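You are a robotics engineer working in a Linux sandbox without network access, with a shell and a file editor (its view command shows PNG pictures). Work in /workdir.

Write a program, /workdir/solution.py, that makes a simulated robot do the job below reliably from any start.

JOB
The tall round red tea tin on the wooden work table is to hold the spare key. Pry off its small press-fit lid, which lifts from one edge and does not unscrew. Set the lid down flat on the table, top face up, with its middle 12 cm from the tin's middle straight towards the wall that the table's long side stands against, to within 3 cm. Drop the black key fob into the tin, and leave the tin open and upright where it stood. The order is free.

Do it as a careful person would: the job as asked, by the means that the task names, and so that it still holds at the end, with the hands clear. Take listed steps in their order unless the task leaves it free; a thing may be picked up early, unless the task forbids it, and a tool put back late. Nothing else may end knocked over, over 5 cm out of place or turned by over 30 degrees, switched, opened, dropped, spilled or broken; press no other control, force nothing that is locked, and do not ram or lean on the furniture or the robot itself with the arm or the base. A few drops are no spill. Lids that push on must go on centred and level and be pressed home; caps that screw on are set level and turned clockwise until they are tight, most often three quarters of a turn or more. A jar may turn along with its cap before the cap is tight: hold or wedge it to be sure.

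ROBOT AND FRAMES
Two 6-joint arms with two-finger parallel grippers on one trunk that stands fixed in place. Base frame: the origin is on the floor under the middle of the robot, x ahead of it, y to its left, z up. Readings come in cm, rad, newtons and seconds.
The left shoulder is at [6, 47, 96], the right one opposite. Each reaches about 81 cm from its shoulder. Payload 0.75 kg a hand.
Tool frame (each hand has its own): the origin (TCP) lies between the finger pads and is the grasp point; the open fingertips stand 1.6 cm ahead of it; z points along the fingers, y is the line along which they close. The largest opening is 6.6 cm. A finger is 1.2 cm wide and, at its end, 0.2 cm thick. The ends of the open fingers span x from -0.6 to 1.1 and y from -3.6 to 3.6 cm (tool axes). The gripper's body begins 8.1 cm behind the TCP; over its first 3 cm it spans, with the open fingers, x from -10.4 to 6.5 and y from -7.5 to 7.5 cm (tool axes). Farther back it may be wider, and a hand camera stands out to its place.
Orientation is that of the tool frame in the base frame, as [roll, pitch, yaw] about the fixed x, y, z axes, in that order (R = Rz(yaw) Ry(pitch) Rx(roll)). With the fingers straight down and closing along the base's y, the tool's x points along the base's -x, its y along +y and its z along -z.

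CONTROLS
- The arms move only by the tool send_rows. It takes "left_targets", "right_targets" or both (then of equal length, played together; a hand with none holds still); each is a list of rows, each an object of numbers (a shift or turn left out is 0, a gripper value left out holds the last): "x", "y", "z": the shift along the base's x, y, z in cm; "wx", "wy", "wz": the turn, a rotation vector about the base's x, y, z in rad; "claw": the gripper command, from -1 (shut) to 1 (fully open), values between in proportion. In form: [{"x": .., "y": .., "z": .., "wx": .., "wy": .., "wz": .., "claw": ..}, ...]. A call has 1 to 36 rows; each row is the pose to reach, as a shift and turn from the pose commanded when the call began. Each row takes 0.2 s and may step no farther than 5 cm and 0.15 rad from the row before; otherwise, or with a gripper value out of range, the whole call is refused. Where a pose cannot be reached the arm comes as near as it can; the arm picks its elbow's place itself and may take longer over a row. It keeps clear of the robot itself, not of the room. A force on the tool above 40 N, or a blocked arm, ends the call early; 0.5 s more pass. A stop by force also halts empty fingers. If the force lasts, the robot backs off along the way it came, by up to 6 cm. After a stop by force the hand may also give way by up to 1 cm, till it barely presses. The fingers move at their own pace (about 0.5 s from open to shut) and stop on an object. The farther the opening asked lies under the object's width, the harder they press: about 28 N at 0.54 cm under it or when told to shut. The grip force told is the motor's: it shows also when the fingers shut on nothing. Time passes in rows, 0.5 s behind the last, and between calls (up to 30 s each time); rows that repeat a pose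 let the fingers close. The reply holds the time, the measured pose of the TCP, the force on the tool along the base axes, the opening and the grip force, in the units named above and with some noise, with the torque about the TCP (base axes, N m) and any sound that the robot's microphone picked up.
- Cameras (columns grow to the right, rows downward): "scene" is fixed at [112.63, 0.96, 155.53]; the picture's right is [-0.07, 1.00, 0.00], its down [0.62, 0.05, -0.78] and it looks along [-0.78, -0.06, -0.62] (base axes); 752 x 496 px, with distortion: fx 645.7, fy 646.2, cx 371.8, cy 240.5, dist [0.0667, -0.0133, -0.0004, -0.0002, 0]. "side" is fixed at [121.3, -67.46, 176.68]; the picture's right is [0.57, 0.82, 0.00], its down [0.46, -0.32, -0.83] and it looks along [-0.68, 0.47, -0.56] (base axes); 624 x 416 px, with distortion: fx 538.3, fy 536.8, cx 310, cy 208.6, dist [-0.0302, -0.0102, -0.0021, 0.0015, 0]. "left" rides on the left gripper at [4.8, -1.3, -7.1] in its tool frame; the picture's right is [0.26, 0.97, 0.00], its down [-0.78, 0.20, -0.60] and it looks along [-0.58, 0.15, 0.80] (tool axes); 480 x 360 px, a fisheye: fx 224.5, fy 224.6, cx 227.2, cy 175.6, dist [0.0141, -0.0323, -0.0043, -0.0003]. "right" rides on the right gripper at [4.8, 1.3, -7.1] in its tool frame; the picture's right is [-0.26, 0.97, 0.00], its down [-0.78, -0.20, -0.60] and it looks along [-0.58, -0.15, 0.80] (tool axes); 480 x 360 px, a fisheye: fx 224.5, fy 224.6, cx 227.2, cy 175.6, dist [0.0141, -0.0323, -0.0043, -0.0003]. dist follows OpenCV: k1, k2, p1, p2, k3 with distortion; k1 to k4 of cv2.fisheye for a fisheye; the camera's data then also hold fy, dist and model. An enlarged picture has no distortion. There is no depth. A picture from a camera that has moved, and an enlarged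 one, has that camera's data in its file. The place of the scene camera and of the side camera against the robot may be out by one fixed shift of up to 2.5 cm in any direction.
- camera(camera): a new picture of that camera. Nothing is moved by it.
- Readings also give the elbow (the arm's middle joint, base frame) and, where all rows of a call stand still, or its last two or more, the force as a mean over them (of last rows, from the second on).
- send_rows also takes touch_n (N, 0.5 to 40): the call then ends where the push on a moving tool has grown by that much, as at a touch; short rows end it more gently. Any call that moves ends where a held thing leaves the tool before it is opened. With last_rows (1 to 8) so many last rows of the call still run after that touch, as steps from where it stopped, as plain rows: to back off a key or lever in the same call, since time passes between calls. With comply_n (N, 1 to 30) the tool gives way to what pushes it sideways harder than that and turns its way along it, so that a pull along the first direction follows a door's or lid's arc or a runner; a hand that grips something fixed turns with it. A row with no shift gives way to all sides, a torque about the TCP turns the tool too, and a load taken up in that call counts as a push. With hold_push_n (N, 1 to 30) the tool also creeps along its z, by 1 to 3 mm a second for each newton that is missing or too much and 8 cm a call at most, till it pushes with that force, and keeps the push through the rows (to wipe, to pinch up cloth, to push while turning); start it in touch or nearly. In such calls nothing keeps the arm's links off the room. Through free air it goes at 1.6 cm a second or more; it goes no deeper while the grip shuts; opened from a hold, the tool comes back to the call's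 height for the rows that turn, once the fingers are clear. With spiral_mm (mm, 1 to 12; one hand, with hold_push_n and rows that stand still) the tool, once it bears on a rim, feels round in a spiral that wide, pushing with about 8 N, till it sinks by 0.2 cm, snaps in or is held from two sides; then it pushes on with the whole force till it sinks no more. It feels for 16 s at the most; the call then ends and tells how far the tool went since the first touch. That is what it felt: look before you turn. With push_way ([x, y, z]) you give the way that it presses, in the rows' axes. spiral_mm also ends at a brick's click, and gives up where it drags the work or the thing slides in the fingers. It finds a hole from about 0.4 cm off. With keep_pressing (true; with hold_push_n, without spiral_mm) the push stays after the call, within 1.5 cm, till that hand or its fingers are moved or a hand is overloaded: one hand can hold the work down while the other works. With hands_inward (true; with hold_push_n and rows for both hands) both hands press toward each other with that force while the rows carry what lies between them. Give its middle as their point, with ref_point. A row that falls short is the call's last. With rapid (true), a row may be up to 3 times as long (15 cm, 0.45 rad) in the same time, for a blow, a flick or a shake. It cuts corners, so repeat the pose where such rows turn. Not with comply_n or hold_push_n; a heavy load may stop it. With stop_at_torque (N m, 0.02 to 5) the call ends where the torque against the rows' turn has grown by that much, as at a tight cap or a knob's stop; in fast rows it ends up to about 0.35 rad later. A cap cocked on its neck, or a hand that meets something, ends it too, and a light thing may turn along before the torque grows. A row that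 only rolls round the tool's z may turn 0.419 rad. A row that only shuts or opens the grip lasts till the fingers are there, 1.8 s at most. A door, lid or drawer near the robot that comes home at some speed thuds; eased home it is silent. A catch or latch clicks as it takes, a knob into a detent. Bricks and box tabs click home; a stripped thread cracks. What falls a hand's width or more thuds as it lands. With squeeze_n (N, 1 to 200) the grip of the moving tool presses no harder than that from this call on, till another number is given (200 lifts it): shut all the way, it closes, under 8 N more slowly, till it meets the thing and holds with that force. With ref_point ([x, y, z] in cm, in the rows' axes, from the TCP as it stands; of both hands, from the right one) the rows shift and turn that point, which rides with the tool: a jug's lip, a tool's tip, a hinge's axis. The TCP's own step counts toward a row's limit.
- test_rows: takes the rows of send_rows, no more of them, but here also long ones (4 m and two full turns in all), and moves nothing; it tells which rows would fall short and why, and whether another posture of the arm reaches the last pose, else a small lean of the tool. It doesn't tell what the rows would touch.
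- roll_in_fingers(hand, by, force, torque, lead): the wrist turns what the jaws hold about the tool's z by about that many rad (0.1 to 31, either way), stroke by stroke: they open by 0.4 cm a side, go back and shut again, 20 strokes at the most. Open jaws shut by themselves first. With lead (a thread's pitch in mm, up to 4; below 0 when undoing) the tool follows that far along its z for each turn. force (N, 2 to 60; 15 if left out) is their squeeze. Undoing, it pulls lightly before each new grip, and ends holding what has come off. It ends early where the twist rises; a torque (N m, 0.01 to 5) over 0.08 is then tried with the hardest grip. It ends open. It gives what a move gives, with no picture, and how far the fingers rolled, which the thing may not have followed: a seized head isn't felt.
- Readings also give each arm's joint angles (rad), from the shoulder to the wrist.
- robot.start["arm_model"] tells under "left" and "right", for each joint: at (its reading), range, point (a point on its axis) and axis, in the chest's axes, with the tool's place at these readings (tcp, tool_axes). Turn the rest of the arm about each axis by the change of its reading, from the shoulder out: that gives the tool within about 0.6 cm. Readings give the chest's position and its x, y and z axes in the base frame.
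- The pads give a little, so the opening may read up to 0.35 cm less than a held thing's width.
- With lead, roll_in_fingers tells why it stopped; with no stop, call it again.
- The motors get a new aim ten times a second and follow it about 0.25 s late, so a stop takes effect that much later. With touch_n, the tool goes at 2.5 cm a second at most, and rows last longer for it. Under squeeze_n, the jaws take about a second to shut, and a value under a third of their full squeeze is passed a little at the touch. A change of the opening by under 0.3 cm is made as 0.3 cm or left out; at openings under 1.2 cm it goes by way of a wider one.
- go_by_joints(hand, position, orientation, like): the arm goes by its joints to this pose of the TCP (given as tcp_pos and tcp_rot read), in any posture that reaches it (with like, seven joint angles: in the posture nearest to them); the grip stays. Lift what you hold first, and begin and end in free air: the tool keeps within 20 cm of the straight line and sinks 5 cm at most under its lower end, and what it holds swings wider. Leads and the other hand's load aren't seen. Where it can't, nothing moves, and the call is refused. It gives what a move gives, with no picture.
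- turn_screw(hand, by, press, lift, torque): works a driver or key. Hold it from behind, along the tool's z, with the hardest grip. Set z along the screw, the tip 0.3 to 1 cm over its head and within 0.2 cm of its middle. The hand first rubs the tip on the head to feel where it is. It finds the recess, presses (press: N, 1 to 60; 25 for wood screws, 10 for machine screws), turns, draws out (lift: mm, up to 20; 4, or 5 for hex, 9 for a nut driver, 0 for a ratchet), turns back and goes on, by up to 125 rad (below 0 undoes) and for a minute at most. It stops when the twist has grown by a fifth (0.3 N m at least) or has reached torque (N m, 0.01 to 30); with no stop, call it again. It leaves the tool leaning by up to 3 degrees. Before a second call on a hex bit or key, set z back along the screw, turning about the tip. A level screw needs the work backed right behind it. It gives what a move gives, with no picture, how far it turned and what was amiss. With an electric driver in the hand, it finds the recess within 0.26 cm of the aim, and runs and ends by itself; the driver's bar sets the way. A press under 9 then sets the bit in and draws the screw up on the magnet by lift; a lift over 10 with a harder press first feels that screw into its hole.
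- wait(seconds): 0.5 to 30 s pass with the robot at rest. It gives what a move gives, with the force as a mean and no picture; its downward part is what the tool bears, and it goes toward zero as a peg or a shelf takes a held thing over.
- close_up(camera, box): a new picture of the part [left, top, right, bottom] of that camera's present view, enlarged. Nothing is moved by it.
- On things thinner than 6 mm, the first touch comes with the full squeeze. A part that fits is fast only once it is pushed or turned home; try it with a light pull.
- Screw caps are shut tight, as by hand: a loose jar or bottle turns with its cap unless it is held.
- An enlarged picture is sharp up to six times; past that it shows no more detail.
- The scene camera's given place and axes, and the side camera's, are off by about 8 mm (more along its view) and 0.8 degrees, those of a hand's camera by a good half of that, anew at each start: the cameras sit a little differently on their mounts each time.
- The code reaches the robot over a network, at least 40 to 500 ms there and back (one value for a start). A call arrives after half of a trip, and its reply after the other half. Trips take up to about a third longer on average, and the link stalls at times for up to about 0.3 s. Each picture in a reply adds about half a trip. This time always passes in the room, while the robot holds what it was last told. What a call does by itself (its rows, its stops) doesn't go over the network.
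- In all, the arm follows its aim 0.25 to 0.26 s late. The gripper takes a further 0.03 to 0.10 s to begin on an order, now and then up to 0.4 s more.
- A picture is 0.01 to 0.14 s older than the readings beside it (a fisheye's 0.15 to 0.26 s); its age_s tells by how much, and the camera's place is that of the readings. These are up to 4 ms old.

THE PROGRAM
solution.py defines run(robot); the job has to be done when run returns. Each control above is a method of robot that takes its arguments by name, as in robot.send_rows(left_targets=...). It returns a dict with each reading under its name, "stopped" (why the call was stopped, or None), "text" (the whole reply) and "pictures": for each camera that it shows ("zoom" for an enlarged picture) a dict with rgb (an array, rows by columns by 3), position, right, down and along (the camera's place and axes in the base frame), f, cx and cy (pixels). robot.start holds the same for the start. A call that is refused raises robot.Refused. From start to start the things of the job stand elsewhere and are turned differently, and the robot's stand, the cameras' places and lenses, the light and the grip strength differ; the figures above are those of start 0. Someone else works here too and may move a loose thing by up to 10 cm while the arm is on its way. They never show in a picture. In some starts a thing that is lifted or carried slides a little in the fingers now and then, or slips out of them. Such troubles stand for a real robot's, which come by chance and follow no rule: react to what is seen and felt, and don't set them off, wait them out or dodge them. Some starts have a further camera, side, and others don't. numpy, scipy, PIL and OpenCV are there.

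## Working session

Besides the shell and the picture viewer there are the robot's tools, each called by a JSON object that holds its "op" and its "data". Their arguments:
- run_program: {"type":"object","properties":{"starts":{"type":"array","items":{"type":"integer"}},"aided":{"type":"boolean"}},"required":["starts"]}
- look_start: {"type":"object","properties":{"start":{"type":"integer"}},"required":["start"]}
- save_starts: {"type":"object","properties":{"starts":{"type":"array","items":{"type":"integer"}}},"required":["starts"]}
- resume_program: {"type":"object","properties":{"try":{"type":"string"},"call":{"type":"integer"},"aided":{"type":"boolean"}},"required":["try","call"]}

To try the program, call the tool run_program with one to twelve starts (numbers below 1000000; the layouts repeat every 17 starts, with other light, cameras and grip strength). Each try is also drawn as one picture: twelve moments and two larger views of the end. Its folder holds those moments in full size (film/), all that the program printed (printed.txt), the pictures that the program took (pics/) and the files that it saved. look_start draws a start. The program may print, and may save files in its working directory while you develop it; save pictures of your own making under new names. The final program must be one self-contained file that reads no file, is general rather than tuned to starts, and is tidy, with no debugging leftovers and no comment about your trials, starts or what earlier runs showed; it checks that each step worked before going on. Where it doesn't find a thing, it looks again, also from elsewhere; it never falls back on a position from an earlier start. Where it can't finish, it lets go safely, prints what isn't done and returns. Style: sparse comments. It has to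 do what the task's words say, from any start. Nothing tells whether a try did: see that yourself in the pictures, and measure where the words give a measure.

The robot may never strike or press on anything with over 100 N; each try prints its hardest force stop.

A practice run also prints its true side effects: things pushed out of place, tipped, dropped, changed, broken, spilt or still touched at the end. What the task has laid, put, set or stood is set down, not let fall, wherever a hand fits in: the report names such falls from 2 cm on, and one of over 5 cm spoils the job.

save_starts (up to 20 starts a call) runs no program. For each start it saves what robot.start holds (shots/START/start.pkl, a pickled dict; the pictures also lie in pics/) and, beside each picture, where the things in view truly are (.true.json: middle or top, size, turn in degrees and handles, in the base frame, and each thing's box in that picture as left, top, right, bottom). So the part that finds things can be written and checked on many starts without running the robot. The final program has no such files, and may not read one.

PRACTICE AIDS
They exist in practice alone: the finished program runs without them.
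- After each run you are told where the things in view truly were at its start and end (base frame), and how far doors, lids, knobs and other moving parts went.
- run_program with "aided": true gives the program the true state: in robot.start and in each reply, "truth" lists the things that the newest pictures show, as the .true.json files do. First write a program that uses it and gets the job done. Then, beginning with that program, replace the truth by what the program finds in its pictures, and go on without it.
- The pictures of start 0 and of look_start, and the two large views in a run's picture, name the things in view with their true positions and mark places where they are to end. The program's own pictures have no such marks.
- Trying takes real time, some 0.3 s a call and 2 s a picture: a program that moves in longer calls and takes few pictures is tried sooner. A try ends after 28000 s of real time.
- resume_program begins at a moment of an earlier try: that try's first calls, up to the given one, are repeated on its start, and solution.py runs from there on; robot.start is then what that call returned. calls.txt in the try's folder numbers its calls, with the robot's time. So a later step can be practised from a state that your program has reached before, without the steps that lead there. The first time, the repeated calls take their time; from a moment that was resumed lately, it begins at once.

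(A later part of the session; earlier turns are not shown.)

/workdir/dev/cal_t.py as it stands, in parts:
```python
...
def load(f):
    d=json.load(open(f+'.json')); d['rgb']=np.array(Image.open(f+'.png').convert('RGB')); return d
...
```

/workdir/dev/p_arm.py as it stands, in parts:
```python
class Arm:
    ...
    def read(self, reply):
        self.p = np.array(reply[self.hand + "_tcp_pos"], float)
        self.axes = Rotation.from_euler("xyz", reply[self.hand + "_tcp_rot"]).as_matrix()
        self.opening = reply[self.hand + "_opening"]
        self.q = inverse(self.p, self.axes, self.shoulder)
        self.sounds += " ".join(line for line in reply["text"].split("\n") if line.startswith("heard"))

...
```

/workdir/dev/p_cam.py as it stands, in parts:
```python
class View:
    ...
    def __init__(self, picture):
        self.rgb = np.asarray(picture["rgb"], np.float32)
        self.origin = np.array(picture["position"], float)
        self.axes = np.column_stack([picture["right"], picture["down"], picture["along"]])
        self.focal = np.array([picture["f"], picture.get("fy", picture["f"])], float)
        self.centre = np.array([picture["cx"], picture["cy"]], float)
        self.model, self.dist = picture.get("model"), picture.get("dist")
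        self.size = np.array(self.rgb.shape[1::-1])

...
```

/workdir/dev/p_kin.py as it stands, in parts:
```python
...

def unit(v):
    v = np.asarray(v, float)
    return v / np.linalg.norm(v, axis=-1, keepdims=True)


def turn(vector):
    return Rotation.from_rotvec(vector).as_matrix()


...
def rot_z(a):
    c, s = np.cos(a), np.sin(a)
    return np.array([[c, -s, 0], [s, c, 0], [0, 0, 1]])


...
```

View /workdir/pics/t.png

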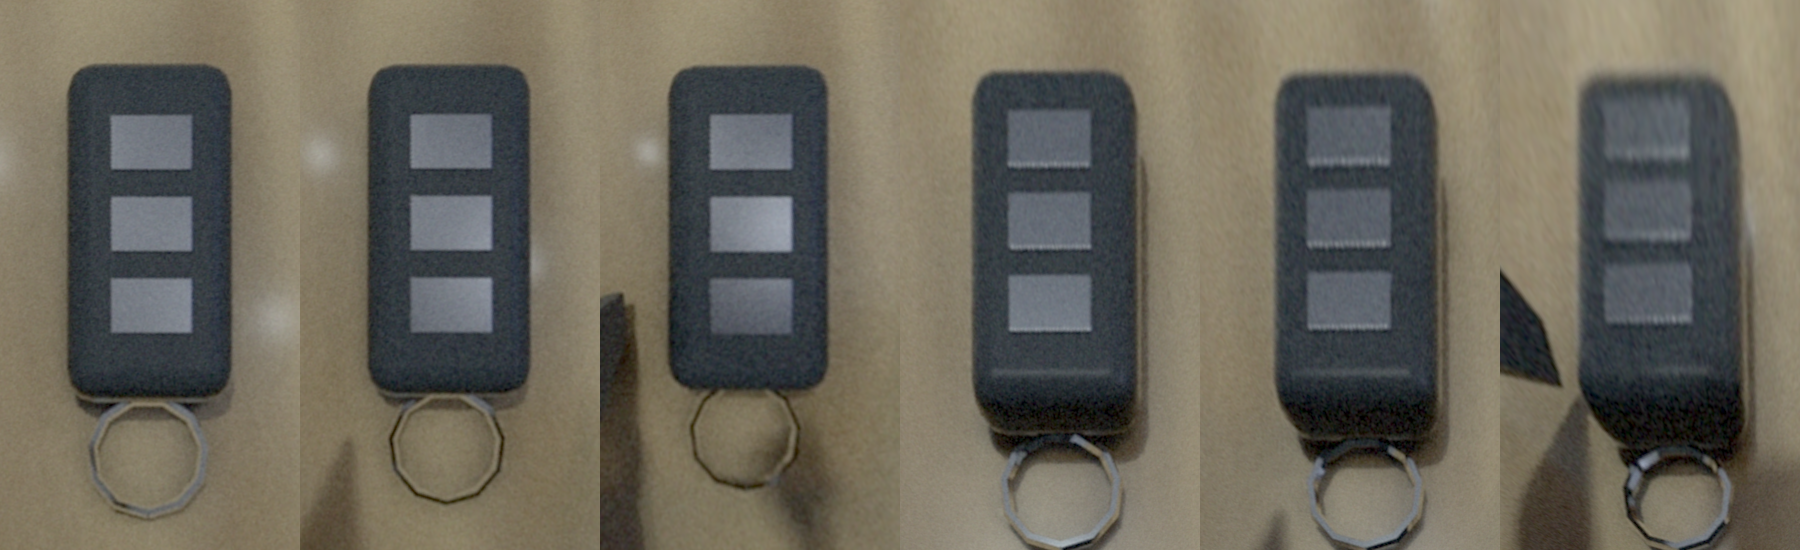

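```bash
cd /workdir/dev; cat > p_head.py <<'E'
"""Opens a tea tin, lays its lid aside and drops a key fob in. Lengths are in cm, angles in rad."""
from collections import namedtuple
from functools import cached_property, partial
from itertools import product

import cv2
import numpy as np
from scipy import ndimage
from scipy.optimize import least_squares
from scipy.spatial.transform import Rotation

UP = np.array([0.0, 0.0, 1.0])
LEVEL = np.array([1.0, 1.0, 0.0])
ROW_KEYS = ("x", "y", "z", "wx", "wy", "wz")

UPPER_ARM, FOREARM, HAND, ELBOW_BEND = 30.594, 30.0, 20.0, np.arctan2(6, 30)
PLATFORM_FRONT, PLATFORM_TOP = 16.0, 83.5
OPEN = 6.6
PAD = np.array([0.45, 0.0, 0.9])
FINGER_EDGES = np.array([[(-1.88, 0.525, -3.26), (-0.046, 0, 1.55)], [(-0.046, 0, 1.55), (0.93, 0, 1.55)],
                         [(0.93, 0.167, 1.55), (1.56, 1.72, -1.76)]])
FINGER_ROOT = np.array([(1.6, 0.3, -1.76), (1.9, 3.4, -4), (1.9, 4.2, -5.2), (2, 0.8, -6.5), (-2.3, 0.8, -7)])

TABLE_TOP = 78.0
TIN_RADIUS, TIN_HEIGHT, NECK_RADIUS = 4.4, 18.6, 2.43
LID_RADIUS, LID_HEIGHT, LID_SEAT = 2.7, 2.2, -0.7
FOB_HALF = np.array([3.41, 1.7, 0.75])
LID_DISTANCE = 12.0

CELL = 0.25
GRID = np.stack(np.meshgrid(np.arange(10, 120, CELL), np.arange(-80, 80, CELL), indexing="ij"), -1)


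class Trouble(Exception):
    pass


E
python3 - <<'E'
s=open('p_kin.py').read()
s=s[s.index('def unit'):]
open('p_kin2.py','w').write(s)
s=open('p_cam.py').read()
E
cat > p_see.py <<'E'
def blur(image, sigma):
    return cv2.GaussianBlur(image, (0, 0), sigma)


def sample(image, uv):
    flat = uv.reshape(-1, 2)
    return ndimage.map_coordinates(image, [flat[:, 1], flat[:, 0]], order=1, mode="nearest").reshape(uv.shape[:-1])


class View:
    """A picture with its camera model and a mask of the parts that nothing known hides."""

    def __init__(self, picture):
        self.rgb = np.asarray(picture["rgb"], np.float32)
        self.origin = np.array(picture["position"], float)
        self.axes = np.column_stack([picture["right"], picture["down"], picture["along"]])
        self.focal = np.array([picture["f"], picture.get("fy", picture["f"])], float)
        self.centre = np.array([picture["cx"], picture["cy"]], float)
        self.model, self.dist = picture.get("model"), picture.get("dist")
        self.size = np.array(self.rgb.shape[1::-1])
        self.free = np.pad(np.ones(self.size[::-1] - 6, np.uint8), 3)

    @cached_property
    def red(self):
        r, g, b = np.moveaxis(blur(self.rgb, 1.0), -1, 0)
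        return np.minimum(r - g, r - 2 * g + b) / (r + 12)

    @cached_property
    def dark(self):
        return -0.4 * np.log(blur(self.rgb, 1.0)[..., :2].mean(-1) + 15)

    def project(self, points):
        c = (np.asarray(points, float) - self.origin) @ self.axes
        xy = c[..., :2] / np.maximum(c[..., 2:], 0.05)
        r2 = (xy ** 2).sum(-1, keepdims=True) + 1e-12
        if self.model == "fisheye":
            angle = np.arctan(np.sqrt(r2))
            xy = xy / np.sqrt(r2) * angle * np.polyval([*self.dist[::-1], 1], angle ** 2)
        elif self.model:
            k1, k2, p1, p2, k3 = self.dist
            r2 = np.minimum(r2, 1.5)
            mixed = 2 * (np.clip(xy, -1, 1) @ [p2, p1])[..., None]
            xy = xy * (np.polyval([k3, k2, k1, 1], r2) + mixed) + r2 * [p2, p1]
        return np.where(c[..., 2:] > 0, xy, 100 * xy + 1) * self.focal + self.centre

    def pixels_per_cm(self, point):
        return self.focal[0] / np.linalg.norm(point - self.origin)

    def sees(self, uv):
        u, v = np.moveaxis(np.clip(uv.round(), 0, self.size - 1).astype(int), -1, 0)
        return self.free[v, u] > 0

    def hide(self, points, margin=3):
        ahead = (points - self.origin) @ self.axes[:, 2] > 0.5
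        if ahead.any():
            hull = cv2.convexHull(self.project(points[ahead]).round().astype(np.int32))
            cv2.fillConvexPoly(self.free, hull, 0)
            cv2.polylines(self.free, [hull], True, 0, 2 * margin)

    def from_above(self, image, height):
        """An image of this view as a map of the level plane at that height, and the cells that it shows."""
        uv = self.project(np.dstack([GRID, np.full(GRID.shape[:2], height)])).astype(np.float32)
        return cv2.remap(image, uv, None, cv2.INTER_LINEAR), self.sees(uv)


def rings(*profile):
    around = np.linspace(0, 2 * np.pi, 64, endpoint=False)
    return np.concatenate([np.c_[r * np.cos(around), r * np.sin(around), np.full(64, z)] for r, z in profile])


def rounded_box(half, corner, edge):
    points = []
    for a, e in product(np.radians(np.arange(7.5, 360, 15)), np.radians([-90, -65, -40, -15, 15, 40, 65, 90])):
        way = np.array([np.cos(a), np.sin(a), np.sin(e)])
        radius = corner - edge + edge * np.cos(e)
        points.append(np.sign(way) * (half - [corner, corner, edge]) + way * [radius, radius, edge])
    return np.array(points)


# The tin's origin is the middle of its mouth; the lid's and the fob's is their middle.
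TIN_BODY = rings((TIN_RADIUS, -TIN_HEIGHT), (TIN_RADIUS, -3.9), (4.22, -3.4), (3.85, -2.6), (2.93, -1.95))
TIN_NECK = rings((NECK_RADIUS, -1.9), (NECK_RADIUS, 0))
LID = rings((LID_RADIUS, -LID_HEIGHT / 2), (LID_RADIUS, LID_HEIGHT / 2))
FOB = rounded_box(FOB_HALF, 0.6, 0.5)
FOB_BUTTONS = [np.array([(x + a, b, 0.8) for a, b in product((-0.54, 0.54), (-0.81, 0.81))]) for x in (-1.63, 0, 1.63)]


def outline(view, points, place, axes):
    """Points along the outline of a convex body, in its own axes, and their outward normals in the picture."""
    points = points[(place + points @ axes.T - view.origin) @ view.axes[:, 2] > 1.5]
    if len(points) < 3:
        return np.zeros((0, 3)), np.zeros((0, 2))
    loop = points[cv2.convexHull(view.project(place + points @ axes.T).astype(np.float32), returnPoints=False)[:, 0]]
    loop = np.r_[loop, loop[:1]]
    lengths = np.r_[0, np.cumsum(np.linalg.norm(np.diff(loop, axis=0), axis=1) + 1e-9)]
    at = np.arange(0.05, lengths[-1], 0.12)
    here, ahead = (np.column_stack([np.interp(s, lengths, c) for c in loop.T]) for s in (at, at + 0.01))
    along = view.project(place + ahead @ axes.T) - view.project(place + here @ axes.T)
    return here, unit(along[:, ::-1] * [1, -1] + 1e-12)


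def covered(view, points, body, place, axes):
    """Which of the points lie within the body's outline in the picture."""
    hull = cv2.convexHull(view.project(place + body @ axes.T).astype(np.float32))
    return np.array([cv2.pointPolygonTest(hull, tuple(uv), True) > -3
                     for uv in view.project(place + points @ axes.T).tolist()], bool)


def tin_edges(view, place, axes, closed):
    """The red edges of the tin: its upper body, its top and both sides of the gold band on its shoulder."""
    top = LID + LID_SEAT * UP if closed else TIN_NECK
    eye = (view.origin - place) @ axes
    points, normals = outline(view, TIN_BODY, place, axes)
    keep = (points[:, 2] > -11) & ~covered(view, points, top, place, axes)
    parts = [(points[keep], normals[keep])]
    points, normals = outline(view, top, place, axes)
    keep = ~covered(view, points, TIN_BODY, place, axes)
    parts.append((points[keep], normals[keep]))
    for band, sign in (((2.93, -1.95), -1), ((LID_RADIUS if closed else 2.61, -1.75), 1)):
        points, normals = outline(view, rings(band), place, axes)
        keep = (unit(points * LEVEL) * unit((eye - points) * LEVEL)).sum(1) > 0.05
        parts.append((points[keep], sign * normals[keep]))
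    return parts


def lid_edges(view, place, axes):
    return [outline(view, LID, place, axes)]


def fob_edges(view, place, axes, held=False, buttons=True):
    """The fob's outline and buttons. On the table its lower edges are lost in its shadow and mirror image."""
    points, normals = outline(view, FOB, place, axes)
    keep = held | (points[:, 2] > -0.3)
    parts = [(points[keep], normals[keep])]
    if buttons and unit(view.origin - place) @ axes[:, 2] > 0.2:
        parts += [(p, -n) for p, n in (outline(view, button, place, axes) for button in FOB_BUTTONS)]
    return parts


def finger_edges(view, place, axes, opening):
    parts = []
    for (a, b), side in product(FINGER_EDGES, (1, -1)):
        points = (np.linspace(a, b, 22)[1:-1] + [0, opening / 2, 0]) * [1, side, 1]
        along = side * np.gradient(view.project(place + points @ axes.T), axis=0)
        parts.append((points, unit(along[:, ::-1] * [1, -1])))
    return parts


def nearest_edges(view, cue, uv, normals, reach):
    """Where the cue drops most along each normal, and by how much."""
    def profile(image, offsets):
        at = uv[:, None] + offsets[..., None] * normals[:, None]
        return sum(sample(image, at + k * normals[:, None, ::-1] * [1, -1]) for k in (-1.5, 0, 1.5)) / 3

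    steps = np.arange(-reach - 2, reach + 2.1, 0.5)
    values = profile(cue, steps[None])
    drops, steps = values[:, :-8] - values[:, 8:], steps[4:-4]
    best = np.argmax(drops * (1 - 0.5 * (steps / reach) ** 2), axis=1)
    fine = np.arange(-3, 3.1, 0.5)
    colours = np.stack([profile(view.rgb[..., c], steps[best, None] + fine) for c in range(3)], -1)
    weights = ((colours[:, 2:] - colours[:, :-2]) ** 2).sum(-1) + 1e-9
    offsets = steps[best] + weights @ fine[1:-1] / weights.sum(1)
    return uv + offsets[:, None] * normals, drops.max(1)


Sighting = namedtuple("Sighting", "place axes match doubt")


def fit(view, cue, edges, place, axes, reach, turns):
    """Moves a shape by up to reach (base axes) and turns it by about turns (its own axes) onto the picture's edges.
    match is the share of its visible edges that were found, doubt how uncertain its place is."""
    def edges_at(x):
        pose = place + x[:3], axes @ turn(x[3:])
        points, normals = (np.concatenate(part) for part in zip(*edges(view, *pose)))
        return points, normals, pose[0] + points @ pose[1].T

    reach = np.broadcast_to(reach, 3)
    spread = np.r_[reach / 2, turns]
    scale = view.pixels_per_cm(place)
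    step = max(reach.max() / 10, 0.12)
    probe = max(step * scale, 2.5)
    across = np.arange(-reach.max(), reach.max() + 0.01, step)
    depths = np.linspace(-1, 1, 7) * reach.max() * (scale * reach.max() > 0.02 * view.focal[0])
    ray = unit(place - view.origin)
    right = unit(np.cross(view.axes[:, 1], ray))
    shifts = np.array(list(product(across, across, np.unique(depths)))) @ [right, np.cross(ray, right), ray]
    best, x = -np.inf, np.zeros(6)
    for yaw in np.linspace(-2, 2, 1 + 2 * int(turns[2] / 0.05)) * turns[2] * (turns[2] >= 0.05):
        _, normals, world = edges_at(np.r_[np.zeros(5), yaw])
        few = slice(None, None, len(world) // 60 + 1)
        uv, out = view.project(world[few] + shifts[:, None]), probe * normals[few]
        drop = np.clip(sample(cue, uv - out) - sample(cue, uv + out), -0.3, 0.3)
        score = (drop * view.sees(uv - out) * view.sees(uv + out)).sum(1) / (len(out) + 1)
        score -= 0.01 * ((shifts / reach.max()) ** 2).sum(1)
        if score.max() > best:
            best, x = score.max(), np.r_[shifts[score.argmax()], 0, 0, yaw]

    for window in np.maximum(np.array([1.6, 1.0, 0.6, 0.3, 0]) * probe, 3):
        points, normals, world = edges_at(x)
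        uv = view.project(world)
        visible = view.sees(uv)
        found, strength = nearest_edges(view, cue, uv, normals, window)
        use = visible & view.sees(found) & (strength > 0.09)
        if use.sum() < 15:
            return Sighting(place, axes, 0.0, np.inf)

        def errors(x):
            uv = view.project(place + x[:3] + points[use] @ (axes @ turn(x[3:])).T)
            return ((uv - found[use]) * normals[use]).sum(1)

        soft = window / 4
        result = least_squares(lambda x: np.r_[soft * np.arcsinh(errors(x) / soft), 2 * x / spread], x, x_scale=spread)
        x = result.x
    good = np.abs(errors(x)) < max(1.5, 0.07 * scale)
    covariance = 4 * np.linalg.inv(result.jac.T @ result.jac)
    return Sighting(place + x[:3], axes @ turn(x[3:]), good.sum() / visible.sum(), np.sqrt(np.trace(covariance[:3, :3])))


def red_guesses(view, height, least, most):
    """Middles of the red patches whose area, taken at that height, lies within the limits."""
    red, seen = view.from_above(view.red, height)
    mask = cv2.morphologyEx(((red > 0.2) & seen).astype(np.uint8), cv2.MORPH_OPEN, np.ones((5, 5)))
    count, labels, stats, _ = cv2.connectedComponentsWithStats(cv2.morphologyEx(mask, cv2.MORPH_CLOSE, np.ones((7, 7))))
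    return [(np.r_[GRID[labels == k].mean(0), height], np.eye(3)) for k in range(1, count)
            if least < stats[k, cv2.CC_STAT_AREA] * CELL ** 2 < most]


def woodiness(rgb):
    r, g, b = np.moveaxis(rgb, -1, 0)
    return np.minimum(2 * (r - g), 1.5 * (g - b)) / (r + 15)


def fob_guesses(view):
    """Places and axes of the dark oblongs that lie on wood, the most fob-like first."""
    rgb, seen = view.from_above(blur(view.rgb, 0.7), TABLE_TOP + 1)
    around = cv2.morphologyEx(blur(rgb[..., 0], 1.5) * seen, cv2.MORPH_CLOSE, np.ones((33, 33)))
    dark = np.where(seen, np.clip((1 - rgb[..., 0] / (around + 3)) / 0.7, 0, 1), 0.4).astype(np.float32)
    wood = np.where(seen, woodiness(rgb) > 0.1, 0.5).astype(np.float32)
    patch = np.stack(np.meshgrid(*[np.arange(-24, 25) * CELL] * 2, indexing="ij"), -1)
    yaws, scores = np.arange(18) * np.pi / 18, []
    for yaw in yaws:
        beyond = (np.abs(patch @ rot_z(yaw)[:2, :2]) - FOB_HALF[:2]).max(-1)
        rim, border = ((band / band.sum()).astype(np.float32) for band in
                       ((beyond < -0.1) & (beyond > -0.9), (beyond > 0.6) & (beyond < 1.6)))
        scores.append(cv2.filter2D(dark, -1, rim - border) * (cv2.filter2D(wood, -1, border - rim) > 0.3))
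    score = np.max(scores, axis=0)
    peaks = np.argwhere((score == ndimage.maximum_filter(score, 25)) & (score > 0.35))
    return [(np.r_[GRID[i, j], TABLE_TOP + FOB_HALF[2]], rot_z(yaws[np.argmax([s[i, j] for s in scores])]))
            for i, j in sorted(peaks, key=lambda peak: -score[tuple(peak)])]


def find_wall(views, tin):
    """Unit vector towards the wall and the wall's distance along it. The grain runs along the table's long sides,
    and of these the one at the wall lies farther out, since the wall must pass clear of the robot."""
    grain, cells = 0j, []
    for view in views:
        rgb, seen = view.from_above(view.rgb, TABLE_TOP)
        wood = cv2.morphologyEx(((woodiness(blur(rgb, 1.5)) > 0.1) & seen).astype(np.uint8), cv2.MORPH_OPEN,
                                np.ones((9, 9)))
        labels = cv2.connectedComponents(wood)[1]
        near = labels[(np.linalg.norm(GRID - tin[:2], axis=-1) < 25) & (wood > 0)]
        wood = np.isin(labels, np.unique(near)).astype(np.uint8)
        cells.append(GRID[wood > 0])
        slope = np.gradient(blur(np.log(rgb.sum(-1) + 20), 1.5))
        slope = (slope[0] + 1j * slope[1])[cv2.erode(wood, np.ones((11, 11))) > 0]
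        grain += (slope ** 2 / (np.abs(slope) ** 2 + 1e-4)).sum()
    cells = np.concatenate(cells)
    if len(cells) * CELL ** 2 < 500:
        return None
    normal = rot_z(np.angle(grain) / 2)[:, 0]
    low, high = np.percentile(cells @ normal[:2], [0.3, 99.7])
    return (normal, high) if high > -low else (-normal, -low)


E
cat p_head.py p_kin2.py p_see.py > mv.py
cat > t_glob.py <<'E'
from mv import *
import pickle,json,sys,time,glob
np.set_printoptions(precision=2,suppress=True,linewidth=200)
for st in (map(int,sys.argv[1:]) if len(sys.argv)>1 else range(17)):
    d=pickle.load(open(f'../shots/{st}/start.pkl','rb'))
    T={}
    for f in glob.glob(f'../shots/{st}/pics/*.true.json'):
        T.update({x['name']:x for x in json.load(open(f))['things']})
    tin=np.r_[T['round red tea caddy']['centre'][:2],96.6]; y=np.radians(T['key fob']['yaw']); fob=np.array(T['key fob']['centre'])-1.25*rot_z(y)[:,0]
    V=[]
    for c in d['pictures']:
        v=View(d['pictures'][c]); t0=time.time(); o=''
        for p,R in red_guesses(v,TABLE_TOP+11,25,600):
            s=fit(v,v.red,partial(tin_edges,closed=True),p+7.6*UP,R,[5,5,.3],[.01,.01,.001]); o+=f' T{(p-tin)[:2]}{s.place-tin} {s.match:.2f} {s.doubt:.2f}'
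        for p,R in fob_guesses(v):
            o+=f' | F{(p-fob)[:2]} {np.degrees(np.arcsin(np.sin(np.arctan2(R[1,0],R[0,0])-y))):.0f}'
        w=find_wall([v],tin); V.append(v)
        print(st,c,o,'W',w and (round(np.degrees(np.arctan2(w[0][1],w[0][0])),1),round(w[1])),f'{time.time()-t0:.1f}s')
    w=find_wall(V,tin); print('   all',round(np.degrees(np.arctan2(w[0][1],w[0][0])),1),round(w[1]),T['work table']['yaw'])
E
python3 t_glob.py
```

```text
0 scene  T[-1.33  1.43][-0.97  1.26 -0.28] 0.98 0.19 | F[-0.28  1.39] -3 W (np.float64(85.3), 58) 0.9s
0 right  T[-7.91 -9.44][-4.68 -8.    0.01] 0.19 0.68 | F[-0.53  2.14] 7 | F[72.72 29.64] 87 W (np.float64(93.0), 30) 0.9s
0 left  T[1.2  1.71][-0.73  1.89 -0.45] 0.99 0.19 | F[-1.28  5.14] 27 | F[-0.28 45.14] 83 | F[15.72 46.39] 63 | F[-22.78  53.14] 27 | F[59.72 37.64] 7 W (np.float64(89.8), 67) 0.9s
0 side  T[-2.4   0.91][-2.7   1.22 -0.05] 0.96 0.26 | F[-2.28  0.64] -3 | F[15.72 46.64] 27 W (np.float64(85.8), 73) 0.8s
   all 87.6 70 -180.0
1 scene  T[-0.82  1.65][-0.72  0.91 -0.39] 0.74 0.18 | F[-0.07  0.57] 5 | F[24.43 34.07] -35 W (np.float64(87.4), 65) 1.0s
1 right  | F[-0.57 -1.43] -5 | F[ 9.68 -3.43] -35 | F[11.18  3.82] -85 | F[21.43 31.32] -75 | F[19.68 -0.43] -65 W (np.float64(83.3), 66) 0.7s
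1 left  T[3.68 0.68][ 1.24  1.12 -0.2 ] 1.00 0.20 | F[ 7.18 38.57] -45 | F[57.18 72.07] -65 | F[0.93 0.82] 5 | F[18.68 -7.43] -5 | F[ 25.68 -12.93] -85 | F[-14.32  48.32] -55 | F[26.43 38.82] -35 | F[-15.07   9.32] -55 | F[ 36.18 -15.93] 5 W (np.float64(86.7), 76) 0.9s
1 side  T[1.31 0.98][ 1.63  1.3  -0.17] 0.95 0.20 | F[2.43 1.57] 5 | F[-10.07   7.82] -55 | F[25.43 35.07] -45 | F[-10.07   1.32] -55 | F[41.93 -9.43] -35 W (np.float64(87.4), 66) 0.9s
   all 86.1 75 180.0
2 scene  T[-3.36  0.68][-2.99  0.4  -0.08] 1.00 0.19 | F[-2.79 -0.08] -2 | F[ -4.29 -15.58] -8 | F[  4.46 -15.83] -8 W (np.float64(85.7), 61) 0.8s
2 right  T[ -4.71 -11.11][ -5.53 -19.71  -0.06] 0.21 0.33 | F[-2.54 -2.58] -8 | F[82.71 25.17] -58 | F[66.21 29.92] -38 | F[-15.04   3.42] -68 | F[47.96 -1.33] -48 W (np.float64(93.1), 34) 0.9s
2 left  T[-2.47 -3.18][-2.22 -1.57  0.01] 0.60 0.18 | F[10.96 58.92] -18 | F[-3.54 -2.58] -2 | F[22.71 42.17] -8 | F[11.21 19.17] -8 | F[-15.29  40.42] -82 | F[65.46 28.42] -82 | F[ 4.46 10.42] -48 | F[7.21 3.42] -42 W (np.float64(82.7), 64) 0.8s
2 side  T[-1.85  1.4 ][-1.95  1.5  -0.11] 0.92 0.21 | F[-2.29  1.67] -2 | F[23.21 46.42] -8 | F[21.71 18.67] -52 | F[ 4.96 53.92] -62 | F[-3.04 44.17] -58 | F[30.71 13.17] -58 | F[70.46 35.42] -32 | F[-15.79   1.92] -72 | F[48.96 24.42] -18 | F[22.46 30.42] -22 | F[52.46 24.67] -2 | F[44.71 13.67] -12 | F[10.71 10.92] -22 | F[20.46 61.92] -82 | F[27.46 24.42] -48 | F[ 0.96 17.92] -72 | F[49.21 12.92] -8 | F[-15.79   6.42] -82 | F[ 7.46 40.92] -22 | F[11.46 44.17] -22 | F[20.21 38.92] -22 | F[24.96 35.92] -22 | F[13.96 36.67] -22 W (np.float64(85.5), 67) 0.9s
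   all 85.1 65 -180.0
3 scene  T[ 1.84 -1.68][ 1.94 -1.94 -0.13] 1.00 0.22 | F[ 2.63 -2.63] 0 W (np.float64(86.7), 63) 0.8s
3 right  | F[ 0.63 -0.88] 0 | F[ 24.63 -10.38] 0 | F[81.63  4.62] -40 | F[-13.62 -15.38] 20 W (np.float64(90.4), 46) 0.7s
3 left  T[-0.94  0.97][-1.54  1.92 -0.55] 0.67 0.16 | F[ 9.88 20.87] -70 | F[21.63 37.37] -70 | F[ 9.88 59.87] -60 | F[-2.87  4.87] 0 | F[63.13 25.37] 70 | F[22.63 43.62] -70 | F[22.88 49.12] -70 | F[11.13 13.37] 40 | F[-3.37 14.62] -40 | F[-16.12  46.37] 20 W (np.float64(83.9), 70) 0.9s
3 side  T[ 0.33 -0.84][-0.16 -0.67 -0.08] 0.81 0.20 | F[-0.62 -0.38] 0 | F[21.13 26.62] -70 | F[48.13 34.87] 20 | F[23.63 52.87] -70 | F[-8.37 47.87] 70 | F[-1.87 41.87] 10 | F[-15.37  -6.38] 20 | F[-15.37 -10.88] 30 | F[71.38 23.37] 70 | F[13.88 39.37] 20 | F[-10.62  38.62] -50 | F[3.38 9.62] 90 | F[21.63 33.62] 0 W (np.float64(86.3), 56) 0.9s
   all 86.1 68 -180.0
4 scene  T[ 1.69 -1.07][ 1.95 -0.85 -0.17] 0.86 0.17 | F[ 2.85 -0.73] -4 | F[-9.4  11.02] 46 W (np.float64(86.3), 68) 0.7s
4 right  T[-2.3  -7.15][ -4.05 -12.58  -0.12] 0.32 0.51 | F[ 0.1  -3.73] 6 | F[82.85 10.27] -14 | F[25.35 -6.23] 26 | F[-14.65  -0.48] -14 | F[-12.65 -10.23] 46 | F[-7.65  8.77] 6 W (np.float64(90.6), 38) 0.7s
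4 left  T[ 2.06 -0.47][ 0.07 -0.38 -0.43] 1.00 0.21 | F[ 0.1  -0.48] -4 | F[ 8.35 45.02] -24 | F[20.85  4.77] 74 | F[24.85 45.27] -44 | F[28.6   0.27] 16 | F[71.85 33.52] 56 | F[32.35 -5.23] 86 | F[8.1  8.52] 66 | F[8.85 4.52] 66 | F[12.35 60.02] -44 | F[-13.4   55.27] 46 W (np.float64(86.1), 68) 0.7s
4 side  T[1.63 1.37][ 1.44  1.62 -0.06] 0.90 0.24 | F[1.6  1.02] -4 | F[24.85 48.52] 56 | F[43.1   1.27] -44 W (np.float64(85.7), 73) 0.7s
   all 86.3 71 -180.0
5 scene  T[-3.15 -0.05][-2.3  -0.17  0.01] 1.00 0.17 | F[-1.8  -0.13] 3 | F[13.95 51.37] 73 | F[13.95 46.87] 73 W (np.float64(87.1), 66) 0.7s
5 right  T[ 3.24 -3.44][ 1.   -1.58  0.01] 0.40 0.28 | F[ 0.95 -1.88] -7 | F[-4.05  7.62] 53 | F[-0.55 17.87] 53 | F[23.45 27.37] 23 | F[-17.05  37.87] 73 W (np.float64(84.7), 62) 0.7s
5 left  T[4.57 0.81][ 1.91  0.76 -0.07] 0.63 0.22 | F[ 3.45 45.87] 3 | F[19.45 -0.13] 47 | F[1.7  1.37] 3 | F[22.2  45.12] -17 | F[-18.55  55.12] 73 | F[ 6.45 -1.38] 77 | F[ 7.2  61.37] 53 W (np.float64(87.7), 67) 0.7s
5 side  T[-0.82 -0.33][-0.87 -0.32 -0.13] 0.96 0.22 | F[-0.55 -0.63] -7 | F[16.45 42.87] 83 W (np.float64(86.0), 66) 0.7s
   all 86.4 67 -180.0
6 scene  T[-0.05 -1.72][ 0.53 -1.98 -0.25] 0.99 0.25 | F[ 0.84 -2.07] -4 | F[-5.66 21.68] 26 | F[ -4.91 -15.82] -54 W (np.float64(86.3), 62) 0.7s
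6 right  | F[ -8.16 -11.57] -86 | F[90.34 11.18] -66 W (np.float64(90.6), 36) 0.6s
6 left  T[ 1.04 -5.07][ 0.27 -2.39  0.23] 0.96 0.15 | F[30.84 26.68] -36 | F[19.84 16.93] -34 | F[-0.16 -4.32] -4 | F[22.84 10.93] -24 | F[ 33.34 -12.32] -34 | F[77.09 16.18] -4 | F[29.84 37.93] -36 | F[2.84 4.18] -56 | F[30.59 15.43] 6 | F[-7.66 35.18] -54 | F[30.59 32.93] -46 W (np.float64(85.9), 62) 0.8s
6 side  T[ 1.39 -1.63][ 1.73 -1.48 -0.13] 0.99 0.30 | F[ 1.09 -1.57] 6 | F[32.59 28.18] -36 | F[1.34 9.68] -54 | F[31.84  9.43] -74 | F[7.09 9.18] -54 | F[18.59 46.68] -34 | F[12.84 43.68] -44 | F[81.84 16.18] -64 | F[ 3.34 44.18] -46 | F[87.84 37.43] -36 | F[13.09  9.18] -54 | F[32.59 33.93] 26 | F[21.09  9.93] -54 | F[  0.59 -30.82] 16 W (np.float64(86.5), 60) 0.7s
   all 86.7 61 -180.0
7 scene  T[ 0.9  -3.16][ 0.74 -2.78 -0.21] 1.00 0.22 | F[ 0.92 -2.81] -6 | F[33.17 24.94] 54 W (np.float64(86.1), 63) 0.7s
7 right  | F[ 32.92 -10.06] -16 | F[-3.58 -6.81] 4 | F[ -8.33 -10.56] -74 W (np.float64(83.8), 40) 0.5s
7 left  T[ 0.59 -0.04][-0.1   0.22 -0.07] 0.85 0.14 | F[ 0.42 -0.06] -6 | F[31.17 30.44] 54 | F[21.42  9.44] 54 | F[21.17 50.69] 54 | F[22.92  2.69] -66 | F[ 4.42 20.44] 24 | F[76.67 20.69] -26 | F[-7.83 33.19] -36 W (np.float64(88.4), 64) 0.6s
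7 side  T[-0.42 -2.82][-0.18 -2.88 -0.09] 0.92 0.21 | F[ 0.42 -3.06] 4 | F[30.42 27.19] -36 | F[ -5.83 -14.31] -36 | F[ 15.67 -34.06] 54 W (np.float64(86.7), 62) 0.7s
   all 86.8 64 -180.0
8 scene  T[0.31 2.83][ 0.35  2.8  -0.03] 0.99 0.20 | F[0.35 2.32] -1 | F[18.1  38.32] -69 | F[-16.4  -22.43] -69 | F[-12.9   26.07] -1 W (np.float64(85.4), 71) 0.9s
8 right  | F[-2.4  -1.18] -1 | F[74.35 14.82] -81 | F[-23.65  -5.18] -51 | F[17.6   1.32] -41 | F[-18.9    0.82] -61 W (np.float64(87.3), 43) 0.8s
8 left  T[ 0.99 -1.3 ][ 0.04  0.03 -0.29] 0.95 0.15 | F[ 7.35 58.32] -79 | F[18.6  36.32] -69 | F[ 7.1  17.32] -41 | F[-4.9   5.57] -1 | F[19.35 42.57] -69 | F[-22.9  -16.68] -41 | F[67.6  22.32] 29 | F[ 8.1  12.82] 9 | F[19.1  48.57] -69 | F[ 20.85 -17.43] 9 W (np.float64(82.8), 69) 1.0s
8 side  T[0.96 0.17][ 1.22  0.15 -0.12] 0.94 0.18 | F[1.6  0.32] -1 W (np.float64(87.1), 65) 1.1s
   all 85.1 70 -180.0
9 scene  T[-1.22  0.49][-1.68  0.64 -0.05] 1.00 0.18 | F[43.14 44.27] 22 | F[41.14 34.52] -8 | F[63.64 40.27] 82 | F[-1.86  0.27] 2 | F[80.39 37.02] 82 | F[51.14 34.52] 82 | F[60.89 33.77] 2 | F[52.64 42.02] -8 | F[17.64 15.52] 82 | F[76.39 45.27] 2 | F[31.64 48.27] -8 W (np.float64(86.7), 51) 0.9s
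9 right  T[ -2.07 -10.25][ -4.63 -12.95  -0.01] 0.26 0.42 | F[ 0.39 -0.98] 12 | F[36.64  7.77] 62 | F[91.89 18.77] 32 W (np.float64(89.7), 42) 0.9s
9 left  | F[-0.61  2.02] 2 | F[17.64 54.52] 2 | F[29.89  9.77] 38 | F[34.89 49.02] -8 | F[-4.86 41.52] 82 | F[35.14 55.27] -8 W (np.float64(85.3), 73) 0.7s
9 side  T[-2.84  0.84][-2.51  0.68 -0.13] 0.98 0.19 | F[-1.61  0.77] 2 | F[ 19.39 -12.23] -8 | F[ 12.39 -12.23] -8 | F[  7.89 -12.23] -8 W (np.float64(85.2), 59) 1.1s
   all 86.2 71 -180.0
10 scene  T[-0.66  1.01][-0.45  0.59 -0.34] 0.99 0.18 | F[0.25 0.41] 6 | F[-10.75   3.66] 46 | F[-5.5  -1.84] 46 W (np.float64(42.4), 94) 0.9s
10 right  T[0.9  0.13][-1.7   0.96 -0.07] 0.54 0.25 | F[-0.75  0.41] 4 | F[ 71.75 -62.59] 74 | F[ 3.5  22.66] 74 | F[ 26.   -31.34] 26 | F[48.75 25.41] 26 | F[68.25  4.16] 16 W (np.float64(43.9), 81) 0.9s
10 left  T[ 0.4  -1.12][-3.01 -2.   -0.05] 0.49 0.26 | F[-3.75 -2.09] 4 | F[ 3.   17.16] 66 | F[ 77.5  -33.09] 16 | F[ 16.75 -15.09] 66 | F[49.5  19.41] 54 | F[ 56.25 -38.84] 36 W (np.float64(40.0), 87) 0.9s
10 side  T[-0.22  0.56][-0.17  1.14 -0.07] 0.93 0.29 | F[-0.    0.41] 6 | F[ 78.   -18.59] 14 | F[ 31.25 -10.59] 36 | F[52.5  27.41] 86 W (np.float64(42.3), 96) 1.1s
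   all 42.5 95 135.0
11 scene  T[ 2.77 -1.2 ][ 2.46 -0.94 -0.16] 0.97 0.23 | F[ 2.76 -1.1 ] 4 | F[16.76 37.9 ] 4 | F[16.76 48.9 ] -16 | F[-12.24 -23.35] -74 W (np.float64(85.8), 66) 0.9s
11 right  T[ -5.34 -17.58][ -8.55 -21.41  -0.01] 0.21 0.41 | F[-3.24 -4.85] 4 W (np.float64(88.1), 32) 1.0s
11 left  T[-0.3  -6.69][-0.58 -4.92 -0.04] 0.50 0.19 | F[ 0.26 -9.6 ] 4 | F[ 1.01 18.15] -74 | F[14.26 32.65] -74 | F[ 1.26 54.4 ] -74 | F[61.76 19.9 ] 44 | F[-2.74  2.9 ] -86 | F[14.26 38.65] -74 W (np.float64(84.0), 60) 1.0s
11 side  T[ 1.05 -1.75][ 0.91 -1.65 -0.31] 0.99 0.24 | F[ 0.01 -1.35] 4 | F[64.01 43.15] -84 | F[54.01 24.15] 54 | F[15.76 36.9 ] -74 | F[15.51 42.9 ] -74 | F[-8.99 16.65] -16 | F[15.76 48.9 ] -74 | F[15.26 12.4 ] -36 | F[69.51 19.4 ] -74 | F[ 5.51 16.4 ] 64 W (np.float64(85.6), 57) 0.9s
   all 85.3 65 -180.0
12 scene  T[0.38 0.27][ 0.39  0.48 -0.17] 0.99 0.23 | F[0.37 0.09] 12 | F[20.87 49.34] 12 | F[68.87 36.59] 42 | F[-17.38  51.34] 78 | F[52.12 47.34] 52 | F[-10.38  71.34] 62 | F[35.87  4.34] 12 | F[18.62 29.59] 82 W (np.float64(87.5), 70) 1.0s
12 right  T[-11.8  -18.85][-11.17 -21.4   -0.05] 0.25 0.39 | F[-3.13 -6.16] -2 | F[74.37 25.34] 12 | F[54.62 24.09] 42 | F[-14.63  14.84] 62 W (np.float64(89.2), 38) 0.9s
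12 left  T[1.98 0.32][-0.31  0.4  -0.44] 0.97 0.22 | F[ 1.12 45.34] 22 | F[13.62 -0.91] 28 | F[-2.38  2.34] -2 | F[22.37 51.59] 8 | F[16.37 60.84] 62 | F[-17.13  62.84] 78 | F[67.37 37.34] 58 W (np.float64(84.5), 75) 0.9s
12 side  T[ 1.36 -0.03][ 1.51 -0.29 -0.17] 0.98 0.21 | F[ 1.62 -0.41] -2 | F[21.62 49.84] 78 | F[ -9.63 -11.66] 12 W (np.float64(85.0), 71) 1.0s
   all 86.2 72 -180.0
13 scene  T[ 0.45 -1.54][ 0.07 -1.23 -0.11] 1.00 0.20 | F[-0.7  -1.44] -2 | F[66.3   6.56] 28 | F[49.8   4.31] -48 | F[54.3  22.31] 18 | F[79.05 -8.94] -48 | F[59.3   0.81] -42 | F[68.55 -1.44] -52 | F[75.8  12.56] -52 | F[-1.2  10.06] -62 | F[73.05 28.56] 28 | F[78.05 27.31] 28 | F[11.3   9.31] -38 | F[-13.95 -14.44] -62 | F[19.3   3.56] -52 W (np.float64(85.8), 44) 1.0s
13 right  | F[-1.95  0.56] -2 | F[-14.45  -1.19] -32 W (np.float64(87.9), 41) 0.9s
13 left  T[-0.15 -0.67][ 0.78 -0.07 -0.33] 0.66 0.17 | F[ 1.05 -0.44] -2 | F[11.8  42.81] 18 | F[23.8  39.81] 28 | F[24.3   3.31] -48 | F[13.8   1.31] -88 | F[-14.2   50.81] -62 W (np.float64(88.6), 61) 1.1s
13 side  T[-0.73  0.54][-0.68  0.46 -0.06] 0.96 0.26 | F[-0.2  -0.19] -2 | F[23.8  41.81] -62 W (np.float64(86.0), 68) 0.9s
   all 87.0 66 -180.0
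14 scene  T[-0.5   1.54][-0.42  1.4   0.02] 0.99 0.20 | F[0.07 0.78] 5 | F[ -1.93 -24.72] -25 W (np.float64(86.2), 71) 1.0s
14 right  | F[ 29.82 -11.72] -85 | F[83.32 -0.22] -65 | F[-0.93 -1.97] -5 W (np.float64(90.9), 50) 0.9s
14 left  T[-2.27 -2.8 ][ 0.29 -2.58  0.01] 0.29 0.27 | F[ 1.32 -5.22] 5 | F[25.32 33.28] -25 | F[12.32 14.53] -25 | F[-14.18  37.03] -65 | F[75.07 23.03] -15 W (np.float64(87.4), 66) 1.2s
14 side  T[-1.17  1.68][-1.14  1.75 -0.15] 0.99 0.20 | F[-1.18  1.78] 5 | F[44.07 60.03] -35 | F[36.57 47.53] -35 | F[-14.68 -10.97] -65 | F[84.07 60.53] -25 | F[72.07 25.03] -65 | F[25.32 37.03] -25 | F[47.07 48.78] -45 | F[50.57 49.28] -65 | F[11.07 17.28] -45 | F[ 2.82 16.03] -65 | F[15.32 20.03] -35 | F[55.57 34.53] -45 W (np.float64(86.5), 72) 1.0s
   all 87.1 71 -180.0
15 scene  T[ 0.78 -0.54][ 0.9  -0.74 -0.18] 0.98 0.19 | F[ 1.19 -0.68] 1 | F[32.19 32.82] -49 | F[32.19 39.82] -9 | F[ 13.19 -27.43] 79 | F[ -4.06 -11.18] 11 | F[ 24.19 -27.43] 79 W (np.float64(85.3), 65) 1.2s
15 right  T[-0.12 -9.45][ -4.53 -21.    -0.12] 0.24 0.43 | F[90.44  8.32] 71 | F[ -5.06 -15.93] 11 W (np.float64(82.0), 40) 1.3s
15 left  T[2.05 1.45][-0.34  1.75 -0.31] 0.93 0.19 | F[-0.56  3.32] 1 | F[12.69 49.82] 89 | F[33.44 37.07] 79 | F[12.19 11.32] 79 | F[35.19 -7.18] -39 W (np.float64(85.9), 70) 1.1s
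15 side  T[-0.76 -0.73][-0.58 -0.68 -0.1 ] 0.93 0.19 | F[-0.06 -0.18] 11 | F[30.69 32.82] -69 | F[-5.81  2.07] 11 | F[30.44 44.32] -9 | F[29.69 48.57] 1 W (np.float64(86.4), 65) 0.9s
   all 85.6 69 -180.0
16 scene  T[-1.73 -2.58][-0.43 -2.42  0.04] 1.00 0.18 | F[-0.01 -2.48] 1 W (np.float64(43.3), 45) 1.0s
16 right  T[-3.36  0.01][-1.94  1.83  0.05] 0.41 0.20 | F[-0.76  1.27] 1 | F[ 8.49 21.77] -9 | F[ 10.99 -23.23] 21 | F[52.24 20.27] 79 W (np.float64(46.9), 74) 1.1s
16 left  T[ 2.8 -0.1][ 0.8  -1.09  0.04] 0.48 0.21 | F[ 0.74 -2.23] 1 | F[ 85.99 -53.98] 89 | F[-7.01  7.27] -9 | F[59.74 14.02] -9 | F[32.99 50.52] -9 | F[9.49 9.52] 61 W (np.float64(44.1), 85) 1.1s
16 side  T[-1.16 -1.51][-1.21 -1.41 -0.36] 1.00 0.20 | F[-1.01 -0.23] 1 | F[50.74 14.52] 71 | F[6.24 0.52] 41 | F[7.74 6.52] -59 | F[ 30.74 -20.48] 71 W (np.float64(40.7), 66) 1.1s
   all 43.9 83 135.0
```

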